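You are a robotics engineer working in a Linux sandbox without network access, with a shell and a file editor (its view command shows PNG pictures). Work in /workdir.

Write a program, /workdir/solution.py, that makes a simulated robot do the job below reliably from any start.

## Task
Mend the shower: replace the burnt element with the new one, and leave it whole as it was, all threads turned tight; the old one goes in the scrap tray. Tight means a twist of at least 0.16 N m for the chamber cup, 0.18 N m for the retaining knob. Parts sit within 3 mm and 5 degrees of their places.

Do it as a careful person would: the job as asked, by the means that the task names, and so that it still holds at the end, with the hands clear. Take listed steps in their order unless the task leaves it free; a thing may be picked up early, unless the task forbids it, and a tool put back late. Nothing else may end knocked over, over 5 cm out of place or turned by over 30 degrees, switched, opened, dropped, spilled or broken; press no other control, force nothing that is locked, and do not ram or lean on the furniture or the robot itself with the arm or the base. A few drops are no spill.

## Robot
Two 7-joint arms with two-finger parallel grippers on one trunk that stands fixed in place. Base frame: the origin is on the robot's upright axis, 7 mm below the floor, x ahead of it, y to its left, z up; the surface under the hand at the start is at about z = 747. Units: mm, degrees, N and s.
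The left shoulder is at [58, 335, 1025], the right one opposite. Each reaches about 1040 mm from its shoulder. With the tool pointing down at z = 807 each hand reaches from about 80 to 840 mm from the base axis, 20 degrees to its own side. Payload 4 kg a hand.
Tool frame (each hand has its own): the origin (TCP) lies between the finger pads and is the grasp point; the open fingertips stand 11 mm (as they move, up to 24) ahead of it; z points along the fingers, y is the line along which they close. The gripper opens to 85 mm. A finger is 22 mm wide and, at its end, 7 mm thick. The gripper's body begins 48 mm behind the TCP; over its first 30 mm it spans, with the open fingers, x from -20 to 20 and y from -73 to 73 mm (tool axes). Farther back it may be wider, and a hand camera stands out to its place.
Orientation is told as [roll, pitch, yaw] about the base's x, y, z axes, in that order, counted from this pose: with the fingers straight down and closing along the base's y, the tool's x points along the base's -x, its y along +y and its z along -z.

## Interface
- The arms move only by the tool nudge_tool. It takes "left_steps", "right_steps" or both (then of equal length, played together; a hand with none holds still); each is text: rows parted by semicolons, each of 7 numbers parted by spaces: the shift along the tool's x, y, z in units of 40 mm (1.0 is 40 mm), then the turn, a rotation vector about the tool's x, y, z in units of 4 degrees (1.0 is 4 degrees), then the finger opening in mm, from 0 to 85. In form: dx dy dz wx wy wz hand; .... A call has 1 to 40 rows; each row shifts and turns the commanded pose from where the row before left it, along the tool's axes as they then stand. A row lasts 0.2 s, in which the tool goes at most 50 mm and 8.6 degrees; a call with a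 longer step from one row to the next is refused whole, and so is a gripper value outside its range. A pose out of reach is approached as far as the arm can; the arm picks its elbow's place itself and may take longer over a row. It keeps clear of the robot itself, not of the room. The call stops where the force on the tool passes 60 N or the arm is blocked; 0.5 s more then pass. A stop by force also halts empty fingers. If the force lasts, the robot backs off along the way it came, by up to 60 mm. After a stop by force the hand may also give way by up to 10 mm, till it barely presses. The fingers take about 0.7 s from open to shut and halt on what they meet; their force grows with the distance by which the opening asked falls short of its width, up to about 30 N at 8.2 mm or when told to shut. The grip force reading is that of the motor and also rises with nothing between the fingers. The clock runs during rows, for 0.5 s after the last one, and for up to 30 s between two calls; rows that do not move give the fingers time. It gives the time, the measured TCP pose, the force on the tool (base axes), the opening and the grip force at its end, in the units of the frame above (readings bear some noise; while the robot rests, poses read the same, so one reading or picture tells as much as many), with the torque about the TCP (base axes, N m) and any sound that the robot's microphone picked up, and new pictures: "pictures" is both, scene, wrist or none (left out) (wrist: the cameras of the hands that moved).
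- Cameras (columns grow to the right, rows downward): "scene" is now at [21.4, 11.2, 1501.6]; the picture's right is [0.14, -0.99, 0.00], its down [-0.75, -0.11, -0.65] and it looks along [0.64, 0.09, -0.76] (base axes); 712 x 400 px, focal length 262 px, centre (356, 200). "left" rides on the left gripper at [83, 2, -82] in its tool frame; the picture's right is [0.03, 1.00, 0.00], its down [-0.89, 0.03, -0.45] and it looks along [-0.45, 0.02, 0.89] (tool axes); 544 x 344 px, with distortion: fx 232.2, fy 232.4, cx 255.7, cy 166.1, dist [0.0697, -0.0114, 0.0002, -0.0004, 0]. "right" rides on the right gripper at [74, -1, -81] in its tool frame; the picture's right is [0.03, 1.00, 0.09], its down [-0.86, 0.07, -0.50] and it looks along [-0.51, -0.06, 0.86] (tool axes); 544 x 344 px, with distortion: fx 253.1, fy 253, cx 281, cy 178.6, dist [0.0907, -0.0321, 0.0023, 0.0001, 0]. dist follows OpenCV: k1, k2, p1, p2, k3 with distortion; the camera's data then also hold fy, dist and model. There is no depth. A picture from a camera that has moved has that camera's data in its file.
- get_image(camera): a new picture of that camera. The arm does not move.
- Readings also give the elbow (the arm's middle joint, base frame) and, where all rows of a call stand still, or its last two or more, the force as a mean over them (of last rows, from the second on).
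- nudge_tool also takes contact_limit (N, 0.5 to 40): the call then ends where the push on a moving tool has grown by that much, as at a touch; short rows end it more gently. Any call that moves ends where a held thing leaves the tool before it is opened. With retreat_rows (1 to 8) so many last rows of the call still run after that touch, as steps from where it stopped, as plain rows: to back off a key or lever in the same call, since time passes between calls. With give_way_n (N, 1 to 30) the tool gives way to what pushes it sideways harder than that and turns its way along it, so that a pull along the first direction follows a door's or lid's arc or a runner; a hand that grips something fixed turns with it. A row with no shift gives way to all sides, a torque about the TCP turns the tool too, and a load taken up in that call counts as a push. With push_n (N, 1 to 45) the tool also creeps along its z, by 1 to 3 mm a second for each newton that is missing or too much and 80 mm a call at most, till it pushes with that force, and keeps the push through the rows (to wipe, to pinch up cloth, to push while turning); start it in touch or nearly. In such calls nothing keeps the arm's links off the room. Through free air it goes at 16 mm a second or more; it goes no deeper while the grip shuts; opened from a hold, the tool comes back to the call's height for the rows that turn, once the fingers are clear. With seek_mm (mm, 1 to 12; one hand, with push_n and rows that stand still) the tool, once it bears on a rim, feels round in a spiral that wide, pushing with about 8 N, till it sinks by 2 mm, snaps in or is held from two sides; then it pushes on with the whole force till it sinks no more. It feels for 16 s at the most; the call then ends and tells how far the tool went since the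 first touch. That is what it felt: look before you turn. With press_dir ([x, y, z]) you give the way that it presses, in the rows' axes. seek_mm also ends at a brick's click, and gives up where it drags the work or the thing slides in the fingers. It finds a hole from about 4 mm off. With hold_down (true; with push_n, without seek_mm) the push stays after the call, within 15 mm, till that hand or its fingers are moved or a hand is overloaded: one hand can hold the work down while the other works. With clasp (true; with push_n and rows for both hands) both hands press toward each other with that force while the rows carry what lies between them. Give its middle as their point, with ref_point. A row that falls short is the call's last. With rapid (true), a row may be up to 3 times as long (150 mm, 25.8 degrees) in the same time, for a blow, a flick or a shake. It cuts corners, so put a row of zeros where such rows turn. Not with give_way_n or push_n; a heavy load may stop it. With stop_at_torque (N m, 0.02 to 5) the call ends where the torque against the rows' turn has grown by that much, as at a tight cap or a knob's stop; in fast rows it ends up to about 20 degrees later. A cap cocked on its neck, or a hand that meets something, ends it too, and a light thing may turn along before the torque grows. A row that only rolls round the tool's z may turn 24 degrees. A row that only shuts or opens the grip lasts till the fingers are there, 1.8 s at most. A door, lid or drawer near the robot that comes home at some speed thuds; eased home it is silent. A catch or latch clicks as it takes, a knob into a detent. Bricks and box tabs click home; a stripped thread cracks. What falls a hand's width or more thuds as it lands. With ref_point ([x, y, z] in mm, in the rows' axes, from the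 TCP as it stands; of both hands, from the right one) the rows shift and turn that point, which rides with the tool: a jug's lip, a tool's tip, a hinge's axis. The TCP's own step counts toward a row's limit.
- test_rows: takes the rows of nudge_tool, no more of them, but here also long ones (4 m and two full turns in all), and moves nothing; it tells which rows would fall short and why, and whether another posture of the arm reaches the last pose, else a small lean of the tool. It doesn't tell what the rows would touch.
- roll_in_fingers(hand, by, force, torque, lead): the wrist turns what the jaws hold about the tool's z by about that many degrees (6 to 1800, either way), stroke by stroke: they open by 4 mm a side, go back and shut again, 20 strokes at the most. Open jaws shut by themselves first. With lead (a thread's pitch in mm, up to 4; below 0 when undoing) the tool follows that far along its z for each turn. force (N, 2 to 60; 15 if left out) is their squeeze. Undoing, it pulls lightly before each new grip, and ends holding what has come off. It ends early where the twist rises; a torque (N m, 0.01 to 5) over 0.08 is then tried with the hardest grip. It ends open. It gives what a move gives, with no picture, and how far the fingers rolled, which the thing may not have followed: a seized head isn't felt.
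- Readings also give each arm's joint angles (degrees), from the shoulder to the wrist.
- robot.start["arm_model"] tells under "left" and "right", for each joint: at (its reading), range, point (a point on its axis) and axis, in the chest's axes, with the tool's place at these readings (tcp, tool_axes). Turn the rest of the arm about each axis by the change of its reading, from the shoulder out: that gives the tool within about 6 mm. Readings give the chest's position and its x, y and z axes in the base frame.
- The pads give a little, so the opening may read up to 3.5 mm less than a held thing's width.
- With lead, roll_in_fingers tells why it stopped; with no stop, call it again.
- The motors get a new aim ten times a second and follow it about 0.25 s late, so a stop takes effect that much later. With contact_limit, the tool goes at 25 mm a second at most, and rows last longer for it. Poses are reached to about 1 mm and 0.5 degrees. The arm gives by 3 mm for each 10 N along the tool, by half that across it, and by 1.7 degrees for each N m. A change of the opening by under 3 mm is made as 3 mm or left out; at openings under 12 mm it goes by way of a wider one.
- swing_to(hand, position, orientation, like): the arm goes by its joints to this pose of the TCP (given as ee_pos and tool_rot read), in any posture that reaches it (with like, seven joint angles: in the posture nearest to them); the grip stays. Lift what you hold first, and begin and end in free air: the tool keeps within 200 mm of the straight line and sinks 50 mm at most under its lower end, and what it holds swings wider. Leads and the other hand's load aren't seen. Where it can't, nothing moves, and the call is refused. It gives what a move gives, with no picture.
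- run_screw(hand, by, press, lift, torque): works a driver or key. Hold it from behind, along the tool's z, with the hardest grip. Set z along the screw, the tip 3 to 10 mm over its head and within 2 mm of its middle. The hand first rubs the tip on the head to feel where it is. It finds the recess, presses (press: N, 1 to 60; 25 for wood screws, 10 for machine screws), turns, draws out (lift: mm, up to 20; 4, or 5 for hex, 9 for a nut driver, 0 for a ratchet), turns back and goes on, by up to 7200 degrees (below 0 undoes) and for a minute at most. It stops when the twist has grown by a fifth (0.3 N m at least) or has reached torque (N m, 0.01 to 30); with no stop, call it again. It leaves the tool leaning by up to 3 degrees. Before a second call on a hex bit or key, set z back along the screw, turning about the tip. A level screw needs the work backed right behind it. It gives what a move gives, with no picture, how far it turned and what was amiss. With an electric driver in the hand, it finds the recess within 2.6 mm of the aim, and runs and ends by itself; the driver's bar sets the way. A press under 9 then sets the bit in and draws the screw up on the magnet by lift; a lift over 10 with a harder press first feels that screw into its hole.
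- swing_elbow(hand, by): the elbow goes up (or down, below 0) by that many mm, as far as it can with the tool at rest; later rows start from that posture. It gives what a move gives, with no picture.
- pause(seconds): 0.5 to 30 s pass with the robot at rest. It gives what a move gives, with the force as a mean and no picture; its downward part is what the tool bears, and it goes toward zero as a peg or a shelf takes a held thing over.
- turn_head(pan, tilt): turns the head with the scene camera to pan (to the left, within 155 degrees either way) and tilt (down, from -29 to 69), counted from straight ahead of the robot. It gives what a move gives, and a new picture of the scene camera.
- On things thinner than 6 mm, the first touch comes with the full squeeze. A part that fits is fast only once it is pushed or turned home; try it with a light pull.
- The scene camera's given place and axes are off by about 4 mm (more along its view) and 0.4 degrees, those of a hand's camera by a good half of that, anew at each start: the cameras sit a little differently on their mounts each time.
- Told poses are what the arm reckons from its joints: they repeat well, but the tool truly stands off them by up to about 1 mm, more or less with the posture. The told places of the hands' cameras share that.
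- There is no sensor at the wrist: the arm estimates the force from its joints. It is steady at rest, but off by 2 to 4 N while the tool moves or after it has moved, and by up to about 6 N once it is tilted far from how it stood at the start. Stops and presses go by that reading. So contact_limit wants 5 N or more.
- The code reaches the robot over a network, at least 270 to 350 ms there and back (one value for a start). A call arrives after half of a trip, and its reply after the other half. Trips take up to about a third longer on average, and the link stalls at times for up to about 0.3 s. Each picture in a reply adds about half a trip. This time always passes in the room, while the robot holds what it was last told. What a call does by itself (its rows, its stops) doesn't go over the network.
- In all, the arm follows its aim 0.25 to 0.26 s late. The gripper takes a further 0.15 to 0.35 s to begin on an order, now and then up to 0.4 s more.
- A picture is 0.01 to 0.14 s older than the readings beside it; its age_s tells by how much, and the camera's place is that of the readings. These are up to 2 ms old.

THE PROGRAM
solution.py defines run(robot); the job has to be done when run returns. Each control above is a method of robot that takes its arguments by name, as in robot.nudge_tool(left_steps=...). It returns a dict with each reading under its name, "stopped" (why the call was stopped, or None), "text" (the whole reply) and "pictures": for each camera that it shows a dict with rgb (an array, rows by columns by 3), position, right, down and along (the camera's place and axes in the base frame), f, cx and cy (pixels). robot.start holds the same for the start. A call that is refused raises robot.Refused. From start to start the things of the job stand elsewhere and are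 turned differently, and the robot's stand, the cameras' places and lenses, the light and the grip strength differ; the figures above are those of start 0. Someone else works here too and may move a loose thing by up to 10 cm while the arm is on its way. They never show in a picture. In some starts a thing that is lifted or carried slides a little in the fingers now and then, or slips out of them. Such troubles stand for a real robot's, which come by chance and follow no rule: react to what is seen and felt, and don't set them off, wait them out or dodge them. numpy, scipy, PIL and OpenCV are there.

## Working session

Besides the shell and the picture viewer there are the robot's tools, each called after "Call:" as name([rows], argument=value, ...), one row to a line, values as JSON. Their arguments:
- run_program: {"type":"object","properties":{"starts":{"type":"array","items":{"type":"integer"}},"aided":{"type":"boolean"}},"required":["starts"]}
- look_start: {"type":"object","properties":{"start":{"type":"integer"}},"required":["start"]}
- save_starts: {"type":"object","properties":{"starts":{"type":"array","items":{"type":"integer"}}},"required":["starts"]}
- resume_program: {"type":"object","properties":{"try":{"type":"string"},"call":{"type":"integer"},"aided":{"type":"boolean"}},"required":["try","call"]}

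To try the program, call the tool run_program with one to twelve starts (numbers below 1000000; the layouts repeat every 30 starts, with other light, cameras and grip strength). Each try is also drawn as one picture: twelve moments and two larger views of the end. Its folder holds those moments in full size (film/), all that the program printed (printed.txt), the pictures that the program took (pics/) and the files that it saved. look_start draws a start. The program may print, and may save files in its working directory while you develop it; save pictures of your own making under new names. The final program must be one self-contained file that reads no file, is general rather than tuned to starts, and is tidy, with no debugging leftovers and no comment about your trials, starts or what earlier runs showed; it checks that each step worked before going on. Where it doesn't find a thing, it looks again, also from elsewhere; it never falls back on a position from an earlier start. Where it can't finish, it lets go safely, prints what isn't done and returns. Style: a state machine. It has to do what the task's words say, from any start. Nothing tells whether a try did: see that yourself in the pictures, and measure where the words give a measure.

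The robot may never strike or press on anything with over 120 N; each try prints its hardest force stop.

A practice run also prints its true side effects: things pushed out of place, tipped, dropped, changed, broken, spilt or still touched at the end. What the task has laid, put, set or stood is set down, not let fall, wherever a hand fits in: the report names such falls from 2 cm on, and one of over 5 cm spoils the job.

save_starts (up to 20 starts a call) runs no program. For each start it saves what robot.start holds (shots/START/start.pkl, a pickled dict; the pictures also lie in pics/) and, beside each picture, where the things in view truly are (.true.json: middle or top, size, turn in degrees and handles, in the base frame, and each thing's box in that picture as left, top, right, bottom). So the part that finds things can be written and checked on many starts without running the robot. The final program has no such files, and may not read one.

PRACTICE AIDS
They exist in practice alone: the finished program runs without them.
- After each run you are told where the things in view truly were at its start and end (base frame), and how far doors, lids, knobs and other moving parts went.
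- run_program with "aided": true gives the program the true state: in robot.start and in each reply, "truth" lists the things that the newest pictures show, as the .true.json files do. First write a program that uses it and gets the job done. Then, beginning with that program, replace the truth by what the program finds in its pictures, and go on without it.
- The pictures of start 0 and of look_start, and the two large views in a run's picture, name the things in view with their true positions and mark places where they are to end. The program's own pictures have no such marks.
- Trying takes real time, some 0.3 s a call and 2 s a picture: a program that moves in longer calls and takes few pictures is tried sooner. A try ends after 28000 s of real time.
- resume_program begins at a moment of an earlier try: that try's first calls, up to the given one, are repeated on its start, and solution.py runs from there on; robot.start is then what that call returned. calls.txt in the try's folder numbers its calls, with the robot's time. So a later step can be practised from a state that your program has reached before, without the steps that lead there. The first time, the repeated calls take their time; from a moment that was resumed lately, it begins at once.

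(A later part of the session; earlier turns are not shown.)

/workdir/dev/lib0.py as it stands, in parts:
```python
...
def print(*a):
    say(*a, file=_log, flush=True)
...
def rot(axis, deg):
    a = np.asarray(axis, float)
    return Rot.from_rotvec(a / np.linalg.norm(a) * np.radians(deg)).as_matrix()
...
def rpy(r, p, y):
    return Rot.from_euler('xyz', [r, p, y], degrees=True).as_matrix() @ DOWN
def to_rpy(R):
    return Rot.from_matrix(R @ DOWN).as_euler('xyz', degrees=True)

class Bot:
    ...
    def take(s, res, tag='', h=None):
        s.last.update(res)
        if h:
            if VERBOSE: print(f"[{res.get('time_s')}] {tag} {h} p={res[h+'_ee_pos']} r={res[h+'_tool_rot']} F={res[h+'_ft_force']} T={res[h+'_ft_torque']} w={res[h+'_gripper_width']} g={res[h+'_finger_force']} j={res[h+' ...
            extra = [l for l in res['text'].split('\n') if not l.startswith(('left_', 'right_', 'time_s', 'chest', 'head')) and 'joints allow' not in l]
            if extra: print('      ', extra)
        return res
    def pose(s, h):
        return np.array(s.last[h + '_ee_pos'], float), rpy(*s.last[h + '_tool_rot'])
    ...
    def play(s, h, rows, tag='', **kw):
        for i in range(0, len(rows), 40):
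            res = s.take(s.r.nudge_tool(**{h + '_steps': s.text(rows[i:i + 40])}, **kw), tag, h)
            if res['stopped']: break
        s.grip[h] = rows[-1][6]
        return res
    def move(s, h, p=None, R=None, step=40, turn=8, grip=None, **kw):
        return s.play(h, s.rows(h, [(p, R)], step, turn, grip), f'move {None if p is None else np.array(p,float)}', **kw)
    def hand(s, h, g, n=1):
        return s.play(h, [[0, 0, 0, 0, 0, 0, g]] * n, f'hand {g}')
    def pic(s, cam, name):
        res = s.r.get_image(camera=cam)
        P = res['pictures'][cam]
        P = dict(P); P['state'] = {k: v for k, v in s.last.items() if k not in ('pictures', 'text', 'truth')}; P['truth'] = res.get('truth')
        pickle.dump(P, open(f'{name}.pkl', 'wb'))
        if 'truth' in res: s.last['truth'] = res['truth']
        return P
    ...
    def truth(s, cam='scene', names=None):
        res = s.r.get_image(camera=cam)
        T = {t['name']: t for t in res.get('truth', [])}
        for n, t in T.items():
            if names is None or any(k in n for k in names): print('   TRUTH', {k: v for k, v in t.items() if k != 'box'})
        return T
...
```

```bash
cd /workdir && cut -c1-215 runs/007_start1/log.txt | head -12; for s in 3 5 8; do echo $s; grep "undo\|hand 0" runs/007_start$s/log.txt | sed 's/ j=.*//' | tail -6; done
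```

```text
[4.3] move [ 330.  400. 1000.] left p=[330.3, 400.4, 999.5] r=[-0.2, 0.0, 0.0] F=[0.3, -0.3, 0.7] T=[0.0, -0.11, 0.19] w=85.2 g=0.1 j=[-92.6, 17.1, -92.7, 114.8, 18.3, 67.1, 172.4] stop=None
[6.6] move [ 330. -400. 1000.] right p=[329.6, -400.7, 1000.0] r=[0.2, -0.1, 0.0] F=[0.7, 0.4, -0.1] T=[-0.1, 0.04, 0.07] w=85.2 g=0.1 j=[93.8, -40.8, 67.6, 117.8, 37.4, 82.2, 141.8] stop=None
[13.4] move [601. -55. 964.] right p=[586.0, -77.3, 966.6] r=[0.0, 0.3, -127.3] F=[-0.9, -0.7, -0.4] T=[0.08, -0.15, -0.05] w=85.2 g=0.1 j=[175.4, -62.5, 94.6, 63.2, 63.3, 98.0, -6.7] stop=None
       ['right hand out of reach, approached as far as the arm can: row 17 (row 17: joint 1 at its end (1 is at the shoulder); short by 25.0 mm and 7.0 degrees)']
[14.5] move [681. -55. 934.] right p=[589.8, -79.3, 966.8] r=[-0.1, 0.6, -131.3] F=[-1.6, -0.9, 0.4] T=[0.18, -0.25, 0.07] w=85.2 g=0.0 j=[175.3, -61.2, 97.4, 62.7, 61.1, 96.4, -9.2] stop=None
       ['right hand out of reach, approached as far as the arm can: row 1 (row 1: joint 1 at its end (1 is at the shoulder); short by 3.0 mm and 4.0 degrees)']
[16.1] move [681. -55. 934.] right p=[596.1, -79.4, 964.1] r=[-0.5, 0.9, -135.2] F=[-1.7, 0.4, 0.4] T=[-0.04, -0.25, 0.05] w=85.2 g=0.0 j=[175.3, -61.5, 97.9, 61.8, 61.0, 95.8, -12.0] stop=None
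       ['right hand out of reach, approached as far as the arm can: row 1 (row 1: joint 1 at its end (1 is at the shoulder); short by 8.0 mm and 3.0 degrees)']
[17.7] move [681. -55. 934.] right p=[598.8, -79.4, 963.3] r=[-0.5, 1.0, -134.1] F=[0.1, -1.3, 0.6] T=[0.13, 0.07, 0.03] w=85.2 g=0.0 j=[175.4, -62.8, 95.8, 61.2, 63.1, 97.1, -11.3] stop=None
       ['right hand out of reach, approached as far as the arm can: row 1 (row 1: joint 1 at its end (1 is at the shoulder); short by 12.0 mm and 6.0 degrees)']
[19.2] move [681. -55. 934.] right p=[602.3, -81.1, 962.6] r=[-0.1, 1.2, -130.6] F=[0.4, 0.9, 0.9] T=[-0.15, 0.03, 0.08] w=85.2 g=0.1 j=[175.3, -62.2, 97.3, 61.1, 62.3, 96.1, -7.1] stop=None
       ['right hand out of reach, approached as far as the arm can: row 1 (row 1: joint 1 at its end (1 is at the shoulder); short by 3.0 mm and 4.0 degrees)']
3
[38.8] hand 0 right p=[639.8, -7.7, 904.8] r=[0.0, 0.0, -120.2] F=[-2.2, -1.5, -1.9] T=[0.1, -0.24, 0.03] w=33.2 g=32.6
[40.6] undo right p=[639.9, -7.7, 904.9] r=[0.0, 0.0, -112.5] F=[0.0, -1.9, -2.1] T=[0.23, 0.03, -0.28] w=33.2 g=33.3
[42.5] undo right p=[639.9, -7.7, 905.0] r=[0.0, 0.0, -104.5] F=[-0.9, -1.6, 0.1] T=[0.17, -0.11, -0.13] w=33.2 g=32.3
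[44.3] undo right p=[639.9, -7.7, 905.0] r=[0.0, 0.0, -96.4] F=[-2.4, -1.0, 0.9] T=[0.13, -0.3, -0.06] w=33.2 g=32.9
[46.1] undo right p=[640.0, -7.7, 905.1] r=[0.0, 0.0, -88.2] F=[-2.9, 0.5, 2.3] T=[-0.13, -0.37, 0.02] w=33.2 g=32.9
[49.5] undo right p=[640.4, -7.7, 905.6] r=[0.0, -0.1, -8.0] F=[-0.3, 0.3, -2.8] T=[-0.07, -0.04, 0.04] w=33.2 g=32.8
5
[40.1] hand 0 right p=[665.2, -73.0, 876.2] r=[0.1, -0.1, -119.7] F=[-0.2, 0.1, 2.0] T=[0.26, -0.4, 0.05] w=29.6 g=36.2
[41.9] undo right p=[665.0, -73.5, 876.2] r=[0.1, 0.0, -112.1] F=[-1.8, 0.2, 2.2] T=[0.06, -0.48, -0.21] w=29.2 g=36.5
[43.8] undo right p=[665.0, -73.5, 876.2] r=[0.0, 0.0, -104.1] F=[-1.1, 0.9, 2.2] T=[0.03, -0.28, -0.01] w=29.2 g=36.0
[45.6] undo right p=[665.1, -73.5, 876.2] r=[0.0, 0.0, -95.6] F=[-0.8, 0.5, 2.9] T=[0.08, -0.44, 0.06] w=29.2 g=36.1
[47.4] undo right p=[665.1, -73.5, 876.2] r=[0.0, 0.0, -87.8] F=[0.3, 0.6, 2.8] T=[-0.04, -0.25, 0.03] w=29.2 g=34.8
[50.8] undo right p=[665.4, -73.3, 876.4] r=[0.0, 0.0, -7.8] F=[-1.7, -0.5, 1.3] T=[0.12, -0.33, 0.11] w=29.2 g=35.7
8
[41.6] hand 0 left p=[674.0, 50.2, 893.7] r=[0.1, -0.1, -119.7] F=[1.3, -1.6, 2.2] T=[0.2, 0.09, -0.01] w=33.2 g=26.0
[43.4] undo left p=[674.0, 50.2, 893.8] r=[0.1, -0.1, -112.2] F=[0.2, -0.8, 1.5] T=[0.13, -0.08, -0.17] w=33.2 g=25.6
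[45.2] undo left p=[674.0, 50.2, 893.9] r=[0.1, -0.1, -104.0] F=[-0.8, -0.6, 1.4] T=[0.02, -0.17, -0.07] w=33.2 g=25.5
[47.0] undo left p=[674.0, 50.2, 894.0] r=[0.1, -0.1, -95.8] F=[0.1, -0.4, -0.7] T=[-0.05, -0.02, -0.03] w=33.2 g=26.2
[48.9] undo left p=[674.0, 50.2, 894.0] r=[0.1, -0.1, -88.0] F=[1.0, -1.4, 0.2] T=[0.08, 0.09, 0.09] w=33.2 g=25.4
[52.3] undo left p=[674.2, 50.3, 894.7] r=[0.1, -0.2, -7.8] F=[0.6, -1.3, -0.7] T=[0.16, 0.02, 0.07] w=33.2 g=25.9
```

```bash
cd /workdir && cat > dev/kin.py <<'E'

class Kin:
    def __init__(self, model, chest, axes):
        self.at = np.array(model['at'], float)
        self.range = np.array(model['range'], float)
        A = np.array(axes, float).T
        self.point = np.array(model['point']) @ A.T + chest
        self.axis = np.array(model['axis']) @ A.T
        self.axis /= np.linalg.norm(self.axis, axis=1)[:, None]
        self.tcp = A @ model['tcp'] + chest
        self.tool = A @ np.array(model['tool_axes']).T
        self.shoulder = np.array([*self.point[0][:2], self.point[1][2]])
    def fk(self, q):
        R, t = np.eye(3), np.zeros(3)
        turns = Rot.from_rotvec(self.axis * np.radians(q - self.at)[:, None]).as_matrix()
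        points, axes = [], []
        for point, axis, turn in zip(self.point, self.axis, turns):
            points.append(R @ point + t); axes.append(R @ axis)
            t = t + R @ (point - turn @ point); R = R @ turn
        return R @ self.tcp + t, R @ self.tool, np.array(points), np.array(axes)
    def solve(self, p, R, q):
        q = np.array(q, float); free = [0, 1, 3, 4, 5, 6]
        for _ in range(40):
            p1, R1, points, axes = self.fk(q)
            err = np.r_[(p - p1) / 300, Rot.from_matrix(R @ R1.T).as_rotvec()]
            if np.abs(err).max() < 1e-3:
                return (q + 180) % 360 - 180
            J = np.c_[np.cross(axes, p1 - points) / 300, axes].T[:, free]
            dq = np.degrees(np.linalg.solve(J.T @ J + 1e-3 * np.eye(6), J.T @ err))
            q[free] += dq * min(1, 35 / np.abs(dq).max())
            q[3] = max(q[3], 3)
        return None
    def posture(self, p, R):
        best = None
        for j7 in (-90, 90):
            q = self.solve(np.array(p, float), R, [0, 45, 0, 70, 0, 65, j7])
            if q is None: continue
            if abs(q[4]) > 125:
                q = self.solve(np.array(p, float), R, q * [1, 1, 1, 1, 1, -1, 1] + [0, 0, 0, 0, 180, 0, 180])
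            return q
        return best
E
cat > /tmp/t.py <<'E'
import os; os.chdir('/tmp')
exec(open('/workdir/dev/lib0.py').read()); print=say
exec(open('/workdir/dev/kin.py').read())
d=pickle.load(open('/workdir/shots/0/start.pkl','rb'))
K={h:Kin(d['arm_model'][h],d['chest position'],d['chest axes']) for h in ('left','right')}
for h,q in [('left',[24.7, 58.1, -2.2, 36.1, 1.5, 86.4, -26.3]),('right',[38.5, 44.3, 28.2, 128.1, 54.3, -84.0, 159.2]),('right',[18.9, 53.2, -33.4, 61.6, 35.9, 53.9, 156.4])]:
    p,R,_,_=K[h].fk(np.array(q)); print(p,to_rpy(R))
for h,y in (('left',335),('right',-335)):
  for r in (350,450,550,650,750):
    print(h,r,K[h].posture([r,y,900],rpy(0,0,180)),K[h].posture([r,y,780],rpy(0,0,180)))
for az in range(0,360,45):
    R=rot(Z,az)@rot(Y,-45)@rpy(0,0,180)
    print(az,R[:,2],K['right'].posture([580,-200,775],R))
for s in range(8):
    d=pickle.load(open(f'/workdir/shots/{s}/start.pkl','rb'))
    for h in ('left','right'):
        P=d['pictures'][h]; p,R=np.array(d[h+'_ee_pos']),rpy(*d[h+'_tool_rot'])
        print(s,h,R.T@(P['position']-p),R.T@P['along'],R.T@P['right'],P['f'],P['cx'],P['cy'],P['rgb'].shape,d['pictures']['scene']['f'],d['pictures']['scene'].get('dist'))
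E
python3 /tmp/t.py; cut -c1-150 runs/007_start4/log.txt | tail -9
```

```text
[661.89  41.97 915.11] [   0.08   -0.69 -179.64]
[485.17  57.59 950.93] [  0.38 -75.12  69.53]
[661.54  56.11 895.98] [ -0.15 -19.88  29.71]
left 350 [ -1.24  10.26   0.   126.58   0.    43.16   1.27] [ -1.24  29.16   0.   135.17   0.03  15.67   1.24]
left 450 [ -0.92  21.39   0.   109.8    0.    48.81   0.94] [ -0.92  35.39   0.   116.87   0.01  27.73   0.94]
left 550 [-0.72 32.46  0.   90.35  0.   57.2   0.75] [-0.72 43.31  0.   96.85  0.   39.83  0.75]
left 650 [-0.58 44.86  0.   66.3   0.02 68.82  0.59] [-0.6  53.27  0.   73.2   0.   53.53  0.63]
left 750 [-0.51 63.15  0.   27.81  0.   89.02  0.54] [-0.51 67.9   0.   39.41  0.   72.68  0.54]
right 350 [ -1.27  10.23   0.   126.61   0.    43.16   1.26] [ -1.27  29.15   0.   135.2    0.02  15.65   1.24]
right 450 [ -0.95  21.36   0.   109.84   0.    48.8    0.93] [ -0.95  35.38   0.   116.91   0.    27.71   0.94]
right 550 [-0.76 32.43  0.   90.39  0.   57.18  0.74] [-0.76 43.29  0.   96.9  -0.   39.81  0.75]
right 650 [-0.62 44.82  0.   66.37  0.02 68.79  0.58] [-0.63 53.25  0.   73.26 -0.   53.5   0.62]
right 750 [-0.54 63.07  0.   27.99 -0.   88.93  0.53] [-0.55 67.84  0.   39.54 -0.   72.61  0.53]
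0 [ 0.71  0.   -0.71] [ 23.12  47.71   0.   129.31 -24.39 -42.27   1.74]
45 [ 0.5   0.5  -0.71] [ -4.08  48.4    0.   122.16  57.44 -39.33 -11.27]
90 [ 0.    0.71 -0.71] [ -9.86  56.81   0.    89.43 -54.66  58.61 140.07]
135 [-0.5   0.5  -0.71] [ -2.22  72.75   0.    46.95 -28.87  95.76 143.62]
180 [-0.71  0.   -0.71] None
225 [-0.5  -0.5  -0.71] [  22.77   88.35    0.      9.47   18.7   123.51 -153.3 ]
270 [-0.   -0.71 -0.71] [  33.74   66.07    0.     63.74   36.5    81.31 -139.76]
315 [ 0.5  -0.5  -0.71] [  37.81   52.55    0.    103.18   73.32   47.08 -146.15]
0 left [ 83.7   1.2 -82.7] [-0.45  0.02  0.89] [ 0.03  1.   -0.  ] 232.2 255.7 166.1 (344, 544, 3) 261.6 None
0 right [ 73.9   -2.07 -82.8 ] [-0.51 -0.06  0.86] [0.03 1.   0.09] 253.1 281.0 178.6 (344, 544, 3) 261.6 None
1 left [ 77.5  -6.8 -84.8] [-0.36 -0.06  0.93] [0.07 0.99 0.09] 212.0 283.3 171.9 (344, 544, 3) 259.1 None
1 right [ 76.74  -2.63 -86.83] [-0.44  0.04  0.9 ] [ 0.08  1.   -0.01] 268.8 263.7 180.5 (344, 544, 3) 259.1 None
2 left [ 76.26   0.96 -80.74] [-0.49  0.03  0.87] [ 0.03  1.   -0.02] 253.4 259.7 175.1 (344, 544, 3) 291.8 None
2 right [ 75.1   3.9 -82.8] [-0.48 -0.01  0.88] [0.06 1.   0.04] 236.6 269.1 171.4 (344, 544, 3) 291.8 None
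3 left [ 76.45  -4.07 -84.37] [-0.35 -0.05  0.93] [-0.03  1.    0.04] 233.3 270.7 170.3 (344, 544, 3) 287.9 None
3 right [ 77.3   1.1 -81.8] [-0.35  0.05  0.93] [ 0.05  1.   -0.04] 221.6 275.1 175.2 (344, 544, 3) 287.9 None
4 left [ 83.3  -0.1 -82.8] [-0.38  0.04  0.93] [-0.02  1.   -0.05] 229.2 284.2 172.7 (344, 544, 3) 266.6 None
4 right [ 76.26   3.07 -87.37] [-0.44  0.05  0.9 ] [ 0.11  0.99 -0.  ] 261.2 266.1 176.5 (344, 544, 3) 266.6 None
5 left [ 78.61  -5.96 -80.5 ] [-0.36 -0.    0.93] [-0.06  1.   -0.02] 246.8 262.5 176.4 (344, 544, 3) 272.6 None
5 right [ 77.25  -2.15 -84.34] [-0.36  0.05  0.93] [ 0.07  1.   -0.02] 237.4 275.6 175.1 (344, 544, 3) 272.6 None
6 left [ 77.3  -5.7 -82.7] [-0.38  0.06  0.92] [-0.02  1.   -0.07] 270.0 286.7 177.7 (344, 544, 3) 246.9 None
6 right [ 80.04  -5.59 -85.15] [-0.42 -0.05  0.91] [-0.07  1.    0.02] 226.4 260.7 174.0 (344, 544, 3) 246.9 None
7 left [ 79.39   1.83 -86.8 ] [-0.42  0.05  0.91] [ 0.07  1.   -0.02] 272.5 278.0 179.9 (344, 544, 3) 281.7 None
7 right [ 78.4  -5.4 -83.2] [-0.45 -0.    0.9 ] [-0.08  1.   -0.04] 262.8 280.8 177.0 (344, 544, 3) 281.7 None
[32.4] hand 0 right p=[648.1, -61.3, 888.0] r=[-0.1, 0.1, -0.2] F=[0.8, 0.0, 0.6] T=[-0.51, 0.22, -0.03] w=31.3 g=32.0 j=[11.3, 59.6, -40.2, 48.0, 34.
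[34.3] hand 50 right p=[648.0, -61.2, 888.0] r=[-0.1, 0.1, -0.2] F=[1.3, 2.4, -1.0] T=[-0.29, 0.14, 0.05] w=50.0 g=0.0 j=[11.2, 59.6, -40.2, 48.1, 34.
[38.1] move [649. -61. 888.] right p=[649.5, -60.9, 887.1] r=[-0.1, -0.2, -119.9] F=[1.6, 0.6, -1.9] T=[0.0, 0.12, -0.05] w=50.0 g=0.1 j=[18.5, 55.8, 
[40.0] hand 0 right p=[649.0, -60.0, 888.0] r=[-0.1, 0.1, -119.8] F=[-1.6, 2.3, -0.1] T=[-0.42, 0.25, 0.04] w=30.4 g=31.7 j=[18.5, 55.6, -16.8, 48.4, 
[41.8] undo right p=[648.9, -60.1, 888.1] r=[-0.1, 0.1, -112.2] F=[-0.9, 3.7, -0.4] T=[-0.38, 0.21, -0.18] w=30.9 g=31.9 j=[17.9, 55.7, -18.3, 48.5, 1
[43.6] undo right p=[648.7, -60.1, 888.2] r=[-0.1, 0.1, -103.8] F=[0.0, 2.8, -1.8] T=[-0.27, 0.48, -0.18] w=30.9 g=32.0 j=[17.4, 55.9, -19.9, 48.4, 16
[45.4] undo right p=[648.5, -60.0, 888.2] r=[-0.1, 0.2, -95.9] F=[-1.4, 3.1, -2.6] T=[-0.35, 0.02, -0.09] w=30.9 g=31.6 j=[16.9, 56.0, -21.4, 48.6, 17
[47.1] undo right p=[648.4, -60.3, 888.4] r=[-0.1, 0.1, -87.6] F=[-4.4, 2.2, -0.1] T=[-0.35, 0.11, 0.02] w=30.9 g=31.8 j=[16.4, 56.3, -22.9, 48.5, 19.
[50.5] undo right p=[646.9, -61.3, 889.0] r=[-0.4, 0.2, -7.8] F=[-4.2, 0.1, -1.5] T=[-0.05, 0.61, -0.06] w=30.9 g=31.6 j=[11.8, 59.2, -38.7, 47.9, 33.
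```

```bash
cd /workdir && cat >> dev/lib0.py <<'E'
    def kin(s, h):
        d = pickle.load(open('/workdir/shots/0/start.pkl', 'rb')) if 'arm_model' not in s.r.start else s.r.start
        return Kin(d['arm_model'][h], d['chest position'], d['chest axes'])
    def nat(s, h, p, roll=0, lean=0):
        az = np.degrees(np.arctan2(p[1] - (330 if h == 'left' else -330), p[0] - 60))
        return rot(Z, az) @ rot(Y, -lean) @ rpy(0, 0, 180 + roll)
    def swing(s, h, p, R):
        q = s.kin(h).posture(p, R)
        return s.take(s.r.swing_to(hand=h, position=[float(v) for v in p], orientation=[float(v) for v in to_rpy(R)], like=[float(v) for v in q]), 'swing', h)
    def spin(s, h, deg, dz=0, per=20, **kw):
        n = int(np.ceil(abs(deg) / per))
        return s.play(h, [[0, 0, dz / n / 40, 0, 0, deg / n / 4, s.grip[h]]] * n, f'spin {deg}', **kw)
E
cat > dev/e5.py <<'E'

def run(robot):
    b = Bot(robot)
    T = {t['name']: t for t in robot.start['truth']}
    k = T['retaining knob']; x, y, _ = k['centre']; top = k['foot_top_z'][1]
    h = 'left' if y > 0 else 'right'
    o = 'left' if h == 'right' else 'right'
    p = [430, 400 if o == 'left' else -400, 1020]
    b.swing(o, p, b.nat(o, p))
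    p = [x - 80, y, 1000]
    b.swing(h, p, b.nat(h, p, 0, 10))
    b.take(robot.turn_head(pan=0, tilt=50))
    p = np.array([x, y, top + 30])
    b.move(h, p, b.nat(h, p))
    for i, roll in enumerate([0, 90, -90, -150]):
        b.spin(h, b.last[h + '_joint angles'][6] - roll)
        b.pic(h, f'c{i}')
    b.move(h, [x, y, top - 3], b.nat(h, p, -150), step=15, grip=55)
    z = top - 3
    for i in range(6):
        b.hand(h, 0)
        b.spin(h, -300, -1.5, per=8)
        b.truth('scene', ['knob', 'plate'])
        res = b.play(h, [[0, 0, -1 / 40, 0, 0, 0, 0]] * 5, 'pull', contact_limit=8)
        b.truth('scene', ['knob', 'plate'])
        if not res['stopped']: break
        b.play(h, [[0] * 7] * 3, 'still')
        b.hand(h, 50)
        z += 1.5
        b.spin(h, 300)
        b.move(h, [x, y, z], b.nat(h, p, -150))
    b.move(h, b.pose(h)[0] + [0, 0, 25], step=10)
    b.pic(h, 'up')
    b.truth('scene', ['knob', 'plate', 'cup'])
E
cat dev/lib0.py dev/kin.py dev/e5.py > solution.py
```

```text
(no output)
```

Call:
run_program(starts=[5,4,3], aided=true)

```text
start 5: the program ran to its end; ended at 47 s after 21 calls; force stops 0; side effects: shower knob is still touched; picture: runs/008_start5/film.png
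truly, at the start (base frame, mm): spray plate middle [665.0, -74.0, 834.0], turned -84.0 degrees; new element middle [629.0, -207.0, 754.0], turned 154.0 degrees; retaining knob middle [665.0, -74.0, 866.0], turned -84.0 degrees; scrap tray top [767.0, 182.0, 746.0], turned -19.0 degrees; clamped shower body middle [684.0, -71.0, 779.0], turned -84.0 degrees
truly, at the end (base frame, mm): spray plate middle [662.0, -75.0, 834.0], turned -78.0 degrees; new element middle [629.0, -207.0, 754.0], turned 154.0 degrees; retaining knob middle [662.0, -75.0, 867.0], turned -159.0 degrees; scrap tray top [767.0, 182.0, 746.0], turned -19.0 degrees; clamped shower body middle [682.0, -73.0, 779.0], turned -82.0 degrees; shower work board middle [800.0, -55.0, 737.0], turned -94.0 degrees; shower leaflet middle [962.0, -67.0, 865.0], turned -94.0 degrees; scrap tray middle [767.0, 182.0, 753.0], turned -19.0 degrees

start 4: the program ran to its end; ended at 161 s after 66 calls; force stops 0; side effects: shower knob is still touched; picture: runs/008_start4/film.png
truly, at the start (base frame, mm): spray plate middle [649.0, -61.0, 845.0], turned -94.0 degrees; new element middle [593.0, -166.0, 762.0], turned -102.0 degrees; retaining knob middle [649.0, -61.0, 878.0], turned -94.0 degrees; scrap tray top [775.0, 147.0, 753.0], turned 91.0 degrees; clamped shower body middle [669.0, -63.0, 787.0], turned -94.0 degrees
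truly, at the end (base frame, mm): spray plate middle [649.0, -61.0, 845.0], turned -89.0 degrees; new element middle [593.0, -166.0, 762.0], turned -102.0 degrees; retaining knob middle [649.0, -61.0, 884.0], turned -96.0 degrees; scrap tray top [775.0, 147.0, 753.0], turned 91.0 degrees; clamped shower body middle [670.0, -63.0, 787.0], turned -94.0 degrees; shower work board middle [795.0, -69.0, 743.0], turned -92.0 degrees; scrap tray middle [775.0, 147.0, 760.0], turned 91.0 degrees; shower leaflet middle [954.0, -74.0, 872.0], turned -92.0 degrees

start 3: the program ran to its end; ended at 48 s after 21 calls; force stops 0; side effects: shower knob is still touched; picture: runs/008_start3/film.png
truly, at the start (base frame, mm): spray plate middle [640.0, -8.0, 857.0], turned -96.0 degrees; new element middle [537.0, -261.0, 763.0], turned -122.0 degrees; retaining knob middle [640.0, -8.0, 893.0], turned -96.0 degrees; scrap tray top [755.0, 203.0, 757.0], turned 57.0 degrees
truly, at the end (base frame, mm): spray plate middle [640.0, -8.0, 860.0], turned -158.0 degrees; new element middle [537.0, -261.0, 763.0], turned -122.0 degrees; retaining knob middle [640.0, -8.0, 895.0], turned -158.0 degrees; scrap tray top [755.0, 203.0, 757.0], turned 57.0 degrees; clamped shower body middle [662.0, -10.0, 794.0], turned -96.0 degrees; shower work board middle [779.0, -24.0, 747.0], turned -88.0 degrees; scrap tray middle [755.0, 203.0, 764.0], turned 57.0 degrees; shower leaflet middle [936.0, -18.0, 881.0], turned -88.0 degrees
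```

```bash
cd /workdir && cat > dev/lg.sh <<'E'
sed "s/ j=\[[^]]*\]//; s/'size.*'yaw'/yaw/; s/ stop=None//; s/ \(left\|right\) p=/ p=/; s/{'name': //; s/'centre': //; s/'foot_top_z': //; s/, /,/g" "$@"
E
chmod +x dev/lg.sh; dev/lg.sh runs/008_start5/log.txt | tail -17|cut -c1-400; dev/lg.sh runs/008_start4/log.txt | grep -v "plate\|hand 50\|spin 300\|move" | tail -32| cut -c1-150
```

```text
[16.2] swing p=[584.7,-74.3,1000.2] r=[0.3,10.0,-154.0] F=[0.0,-0.5,-1.3] T=[0.23,-0.19,0.12] w=85.2 g=0.1
[19.3] move [665. -74. 909.] p=[665.5,-73.9,908.3] r=[-0.3,-0.1,-157.1] F=[-2.3,-0.8,-0.3] T=[0.16,-0.6,0.11] w=85.2 g=0.1
[20.3] spin 0.5 p=[665.1,-73.6,908.3] r=[-0.2,0.1,-157.6] F=[-1.9,-1.1,-0.7] T=[0.23,-0.41,0.17] w=85.2 g=0.0
[22.9] spin -90.0 p=[665.5,-73.4,908.0] r=[-0.2,0.3,-67.3] F=[-2.3,-0.3,-0.1] T=[0.13,-0.5,0.01] w=85.2 g=0.0
[26.4] spin 161.4 p=[665.1,-73.0,908.4] r=[-0.1,0.0,131.1] F=[-0.3,-0.8,-0.3] T=[0.02,-0.19,-0.09] w=85.2 g=0.0
[29.4] spin 97.8 p=[665.2,-72.9,909.1] r=[0.1,-0.2,33.3] F=[-1.0,-1.2,-0.8] T=[0.19,-0.24,-0.02] w=85.2 g=0.0
[31.3] move [665. -74. 876.] p=[665.3,-74.5,875.9] r=[0.3,0.0,52.9] F=[-1.7,-1.4,0.4] T=[0.18,-0.23,0.08] w=55.3 g=0.1
[33.4] hand 0 p=[664.4,-74.0,876.2] r=[0.3,0.0,52.8] F=[-4.1,-0.6,1.3] T=[0.17,-0.4,-0.05] w=29.9 g=36.1
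[41.8] spin -300 p=[664.1,-73.0,877.2] r=[0.0,0.1,-6.9] F=[-4.0,1.1,4.2] T=[-0.01,-0.4,0.03] w=29.2 g=35.5
   TRUTH 'spray plate',[665.0,-74.0,834.0],yaw: -80.0,'tilt': 0,[815.0,853.0]}
   TRUTH 'retaining knob',[665.0,-74.0,867.0],yaw: -159.0,'tilt': 0,[853.0,880.0]}
[44.1] pull p=[664.0,-73.0,877.2] r=[-0.1,0.1,-6.9] F=[-2.2,2.3,-3.1] T=[-0.05,-0.46,0.1] w=29.2 g=35.5
   TRUTH 'spray plate',[665.0,-74.0,834.0],yaw: -80.0,'tilt': 0,[815.0,853.0]}
   TRUTH 'retaining knob',[665.0,-74.0,867.0],yaw: -159.0,'tilt': 0,[854.0,880.0]}
[46.0] move [664.  -73.  902.2] p=[661.9,-74.6,877.5] r=[-0.5,1.3,-7.0] F=[4.1,4.8,-16.7] T=[0.3,-0.67,0.11] w=29.2 g=35.5
   TRUTH 'spray plate',[662.0,-75.0,834.0],yaw: -78.0,'tilt': 0,[815.0,853.0]}
   TRUTH 'retaining knob',[662.0,-75.0,867.0],yaw: -159.0,'tilt': 0,[854.0,880.0]}
   TRUTH 'retaining knob',[649.0,-61.0,880.0],yaw: 145.0,'tilt': 0,[866.0,894.0]}
[66.8] pull p=[649.0,-61.5,891.4] r=[0.0,0.1,-5.8] F=[2.8,1.9,-4.8] T=[-0.41,0.57,0.04] w=30.9 g=32.2 stop=stopped in row 5 (right hand): the force on
       ["stopped in row 5 (right hand): the force on the tool changed by as much as was asked; the commanded pose now lies on the row's line,as far al
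   TRUTH 'retaining knob',[649.0,-61.0,880.0],yaw: 145.0,'tilt': 0,[866.0,894.0]}
[68.7] still p=[649.0,-61.5,891.4] r=[0.0,0.1,-5.8] F=[3.4,2.3,-2.9] T=[-0.4,0.56,0.04] w=30.9 g=31.6
[78.5] hand 0 p=[648.5,-61.3,892.1] r=[0.1,-0.2,54.8] F=[1.9,2.2,-0.7] T=[-0.41,0.18,0.06] w=31.3 g=32.1
[86.9] spin -300 p=[648.4,-61.4,892.8] r=[0.0,0.1,-5.3] F=[-1.6,0.9,-1.8] T=[-0.12,0.08,-0.09] w=31.3 g=31.7
   TRUTH 'retaining knob',[649.0,-61.0,881.0],yaw: 85.0,'tilt': 0,[867.0,895.0]}
[89.6] pull p=[648.3,-61.4,892.8] r=[0.0,0.0,-5.4] F=[0.2,1.0,-4.6] T=[-0.11,0.11,-0.03] w=31.3 g=31.6 stop=stopped in row 5 (right hand): the force o
       ["stopped in row 5 (right hand): the force on the tool changed by as much as was asked; the commanded pose now lies on the row's line,as far al
   TRUTH 'retaining knob',[649.0,-61.0,881.0],yaw: 85.0,'tilt': 0,[867.0,895.0]}
[91.4] still p=[648.3,-61.4,892.8] r=[0.0,0.0,-5.4] F=[1.0,1.3,-2.6] T=[-0.11,0.08,-0.02] w=31.3 g=32.2
[101.8] hand 0 p=[648.8,-61.3,893.3] r=[0.4,-0.2,54.7] F=[3.1,2.1,-0.3] T=[-0.35,0.25,-0.05] w=30.9 g=31.7
[110.2] spin -300 p=[648.4,-61.5,893.8] r=[0.0,0.2,-5.4] F=[2.3,1.2,-1.4] T=[-0.22,0.25,0.05] w=30.9 g=32.5
   TRUTH 'retaining knob',[649.0,-61.0,882.0],yaw: 24.0,'tilt': 0,[868.0,896.0]}
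[112.8] pull p=[648.4,-61.4,893.8] r=[0.0,0.2,-5.5] F=[1.6,0.9,-3.4] T=[-0.21,0.26,0.06] w=30.9 g=32.5 stop=stopped in row 5 (right hand): the force o
       ["stopped in row 5 (right hand): the force on the tool changed by as much as was asked; the commanded pose now lies on the row's line,as far al
   TRUTH 'retaining knob',[649.0,-61.0,882.0],yaw: 24.0,'tilt': 0,[868.0,896.0]}
[114.7] still p=[648.4,-61.4,893.8] r=[0.0,0.1,-5.5] F=[2.1,1.1,-1.7] T=[-0.19,0.25,0.05] w=30.9 g=31.9
[124.7] hand 0 p=[648.9,-61.3,895.2] r=[0.2,0.1,54.5] F=[1.8,0.5,-0.9] T=[-0.19,0.31,-0.07] w=30.9 g=32.0
[133.2] spin -300 p=[648.5,-61.4,896.0] r=[-0.1,0.3,-5.4] F=[-1.5,1.3,-0.7] T=[-0.43,0.11,-0.06] w=30.9 g=32.0
   TRUTH 'retaining knob',[649.0,-61.0,883.0],yaw: -36.0,'tilt': 0,[869.0,897.0]}
[135.9] pull p=[648.4,-61.5,896.0] r=[0.0,0.2,-5.5] F=[-0.2,1.5,-1.0] T=[-0.4,0.19,-0.01] w=30.9 g=32.4 stop=stopped in row 5 (right hand): the force 
       ["stopped in row 5 (right hand): the force on the tool changed by as much as was asked; the commanded pose now lies on the row's line,as far al
   TRUTH 'retaining knob',[649.0,-61.0,883.0],yaw: -36.0,'tilt': 0,[869.0,897.0]}
[137.8] still p=[648.4,-61.5,896.0] r=[0.0,0.2,-5.5] F=[1.1,1.7,-1.0] T=[-0.39,0.17,-0.02] w=30.9 g=32.2
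[147.7] hand 0 p=[648.8,-61.1,896.7] r=[0.2,0.1,54.9] F=[0.2,0.9,-0.8] T=[-0.07,0.3,0.12] w=31.3 g=31.5
[156.1] spin -300 p=[648.6,-61.4,896.9] r=[0.0,0.2,-5.4] F=[-3.3,1.6,1.9] T=[-0.3,0.09,-0.03] w=31.3 g=31.9
   TRUTH 'retaining knob',[649.0,-61.0,884.0],yaw: -96.0,'tilt': 0,[870.0,898.0]}
[158.4] pull p=[648.7,-61.4,896.9] r=[0.1,0.3,-5.3] F=[-1.9,2.5,-6.4] T=[-0.17,0.02,0.03] w=31.3 g=32.1
   TRUTH 'retaining knob',[649.0,-61.0,884.0],yaw: -96.0,'tilt': 0,[870.0,898.0]}
   TRUTH 'retaining knob',[649.0,-61.0,884.0],yaw: -96.0,'tilt': 0,[871.0,898.0]}
```

```bash
cd /workdir && grep -m1 "^       \[" runs/008_start4/log.txt; tail -8 runs/008_start4/calls.txt; cat > dev/e6.py <<'E'

def run(robot):
    b = Bot(robot)
    h = 'right'; x, y = 649, -61; p = np.array([x, y, 900.]); z = 897.3; mat = 749; table = 738
    def tr(*n): return b.truth('scene', n)
    for i in range(12):
        b.hand(h, 50)
        b.spin(h, 180)
        b.hand(h, 0)
        b.spin(h, -180, -0.6, per=15)
        z0 = b.pose(h)[0][2]
        res = b.play(h, [[0, 0, -1 / 40, 0, 0, 0, 0]] * 9, 'pull', contact_limit=6)
        tr('knob')
        if not res['stopped']: break
        b.move(h, [x, y, z0])
    b.move(h, [x, y, 930], step=10)
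    b.pic(h, 'k_up')
    q = np.array([450, -200, 930.]); b.move(h, q, b.nat(h, q, 90))
    b.move(h, [450, -200, table + 35]); b.move(h, [450, -200, table + 15], step=2, contact_limit=5)
    b.hand(h, 85); b.move(h, [450, -200, 800]);b.pic(h, 'k_down'); b.move(h, q)
    b.move(h, [x, y, 920], b.nat(h, p)); b.pic(h, 'p0')
    tr('knob', 'plate', 'cup')
    b.move(h, [x, y, 864], step=10); b.hand(h, 0); b.pic(h, 'p1')
    b.move(h, [x, y, 935], step=10); b.pic(h, 'p2')
    q = np.array([430, -60, 935.]); b.move(h, q, b.nat(h, q))
    b.move(h, [430, -60, table + 50]); b.move(h, [430, -60, table + 25], step=2, contact_limit=5)
    b.hand(h, 85); b.move(h, [430, -60, 820]); b.pic(h, 'p_down'); b.move(h, q)
    b.move(h, [x, y, 920], b.nat(h, p)); b.pic(h, 'c0')
    tr('knob', 'plate', 'cup')
    b.spin(h, 150)
    z = 858
    b.move(h, [x, y, z], step=10)
    for i in range(10):
        b.hand(h, 0)
        if i == 0: b.pic(h, 'c1')
        a = 280 if i == 0 else 90
        b.spin(h, -a, -3 * a / 360, per=10)
        z0 = b.pose(h)[0][2]
        tr('cup')
        res = b.play(h, [[0, 0, -1 / 40, 0, 0, 0, 0]] * 9, 'pull', contact_limit=6)
        if not res['stopped']: break
        b.move(h, [x, y, z0])
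        b.hand(h, 65); b.spin(h, a)
    b.move(h, [x, y, 925], step=10); b.pic(h, 'c2')
    q = np.array([450, -300, 925.]); b.move(h, q, b.nat(h, q))
    b.move(h, [450, -300, table + 60]); b.move(h, [450, -300, table + 25], step=2, contact_limit=5)
    b.hand(h, 85); b.move(h, [450, -300, 840]); b.pic(h, 'c_down'); b.move(h, q)
    b.move(h, [x, y, 900], b.nat(h, p)); b.pic(h, 'b0')
    tr('knob', 'plate', 'cup', 'burnt', 'body')
E
cat dev/lib0.py dev/kin.py dev/e6.py > solution.py
```

```text
       ["stopped in row 5 (right hand): the force on the tool changed by as much as was asked; the commanded pose now lies on the row's line, as far along as the tool got"]
59 147.7 s nudge_tool
60 156.1 s nudge_tool
61 156.5 s get_image
62 158.4 s nudge_tool
63 158.7 s get_image
64 160.3 s nudge_tool
65 160.5 s get_image
66 161.0 s get_image
```

Call:
resume_program(try="008_start4", call=60, aided=true)

```text
start 4: the program ran to its end; ended at 340 s after 101 calls; force stops 0; side effects: none; picture: runs/009_start4/film.png
truly, at the start (base frame, mm): spray plate middle [649.0, -61.0, 845.0], turned -94.0 degrees; new element middle [593.0, -166.0, 762.0], turned -102.0 degrees; retaining knob middle [649.0, -61.0, 878.0], turned -94.0 degrees; scrap tray top [775.0, 147.0, 753.0], turned 91.0 degrees; clamped shower body middle [669.0, -63.0, 787.0], turned -94.0 degrees
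truly, at the end (base frame, mm): spray plate middle [429.0, -60.0, 756.0], turned -78.0 degrees; new element middle [590.0, -165.0, 762.0], turned -176.0 degrees; chamber cup middle [451.0, -300.0, 775.0], turned 50.0 degrees; retaining knob middle [451.0, -199.0, 751.0], turned -160.0 degrees; burnt element middle [650.0, -61.0, 832.0], turned -94.0 degrees; scrap tray top [775.0, 147.0, 753.0], turned 91.0 degrees; clamped shower body middle [670.0, -63.0, 787.0], turned -94.0 degrees; shower work board middle [795.0, -69.0, 743.0], turned -92.0 degrees; scrap tray middle [775.0, 147.0, 760.0], turned 91.0 degrees; shower leaflet middle [954.0, -74.0, 872.0], turned -92.0 degrees
```

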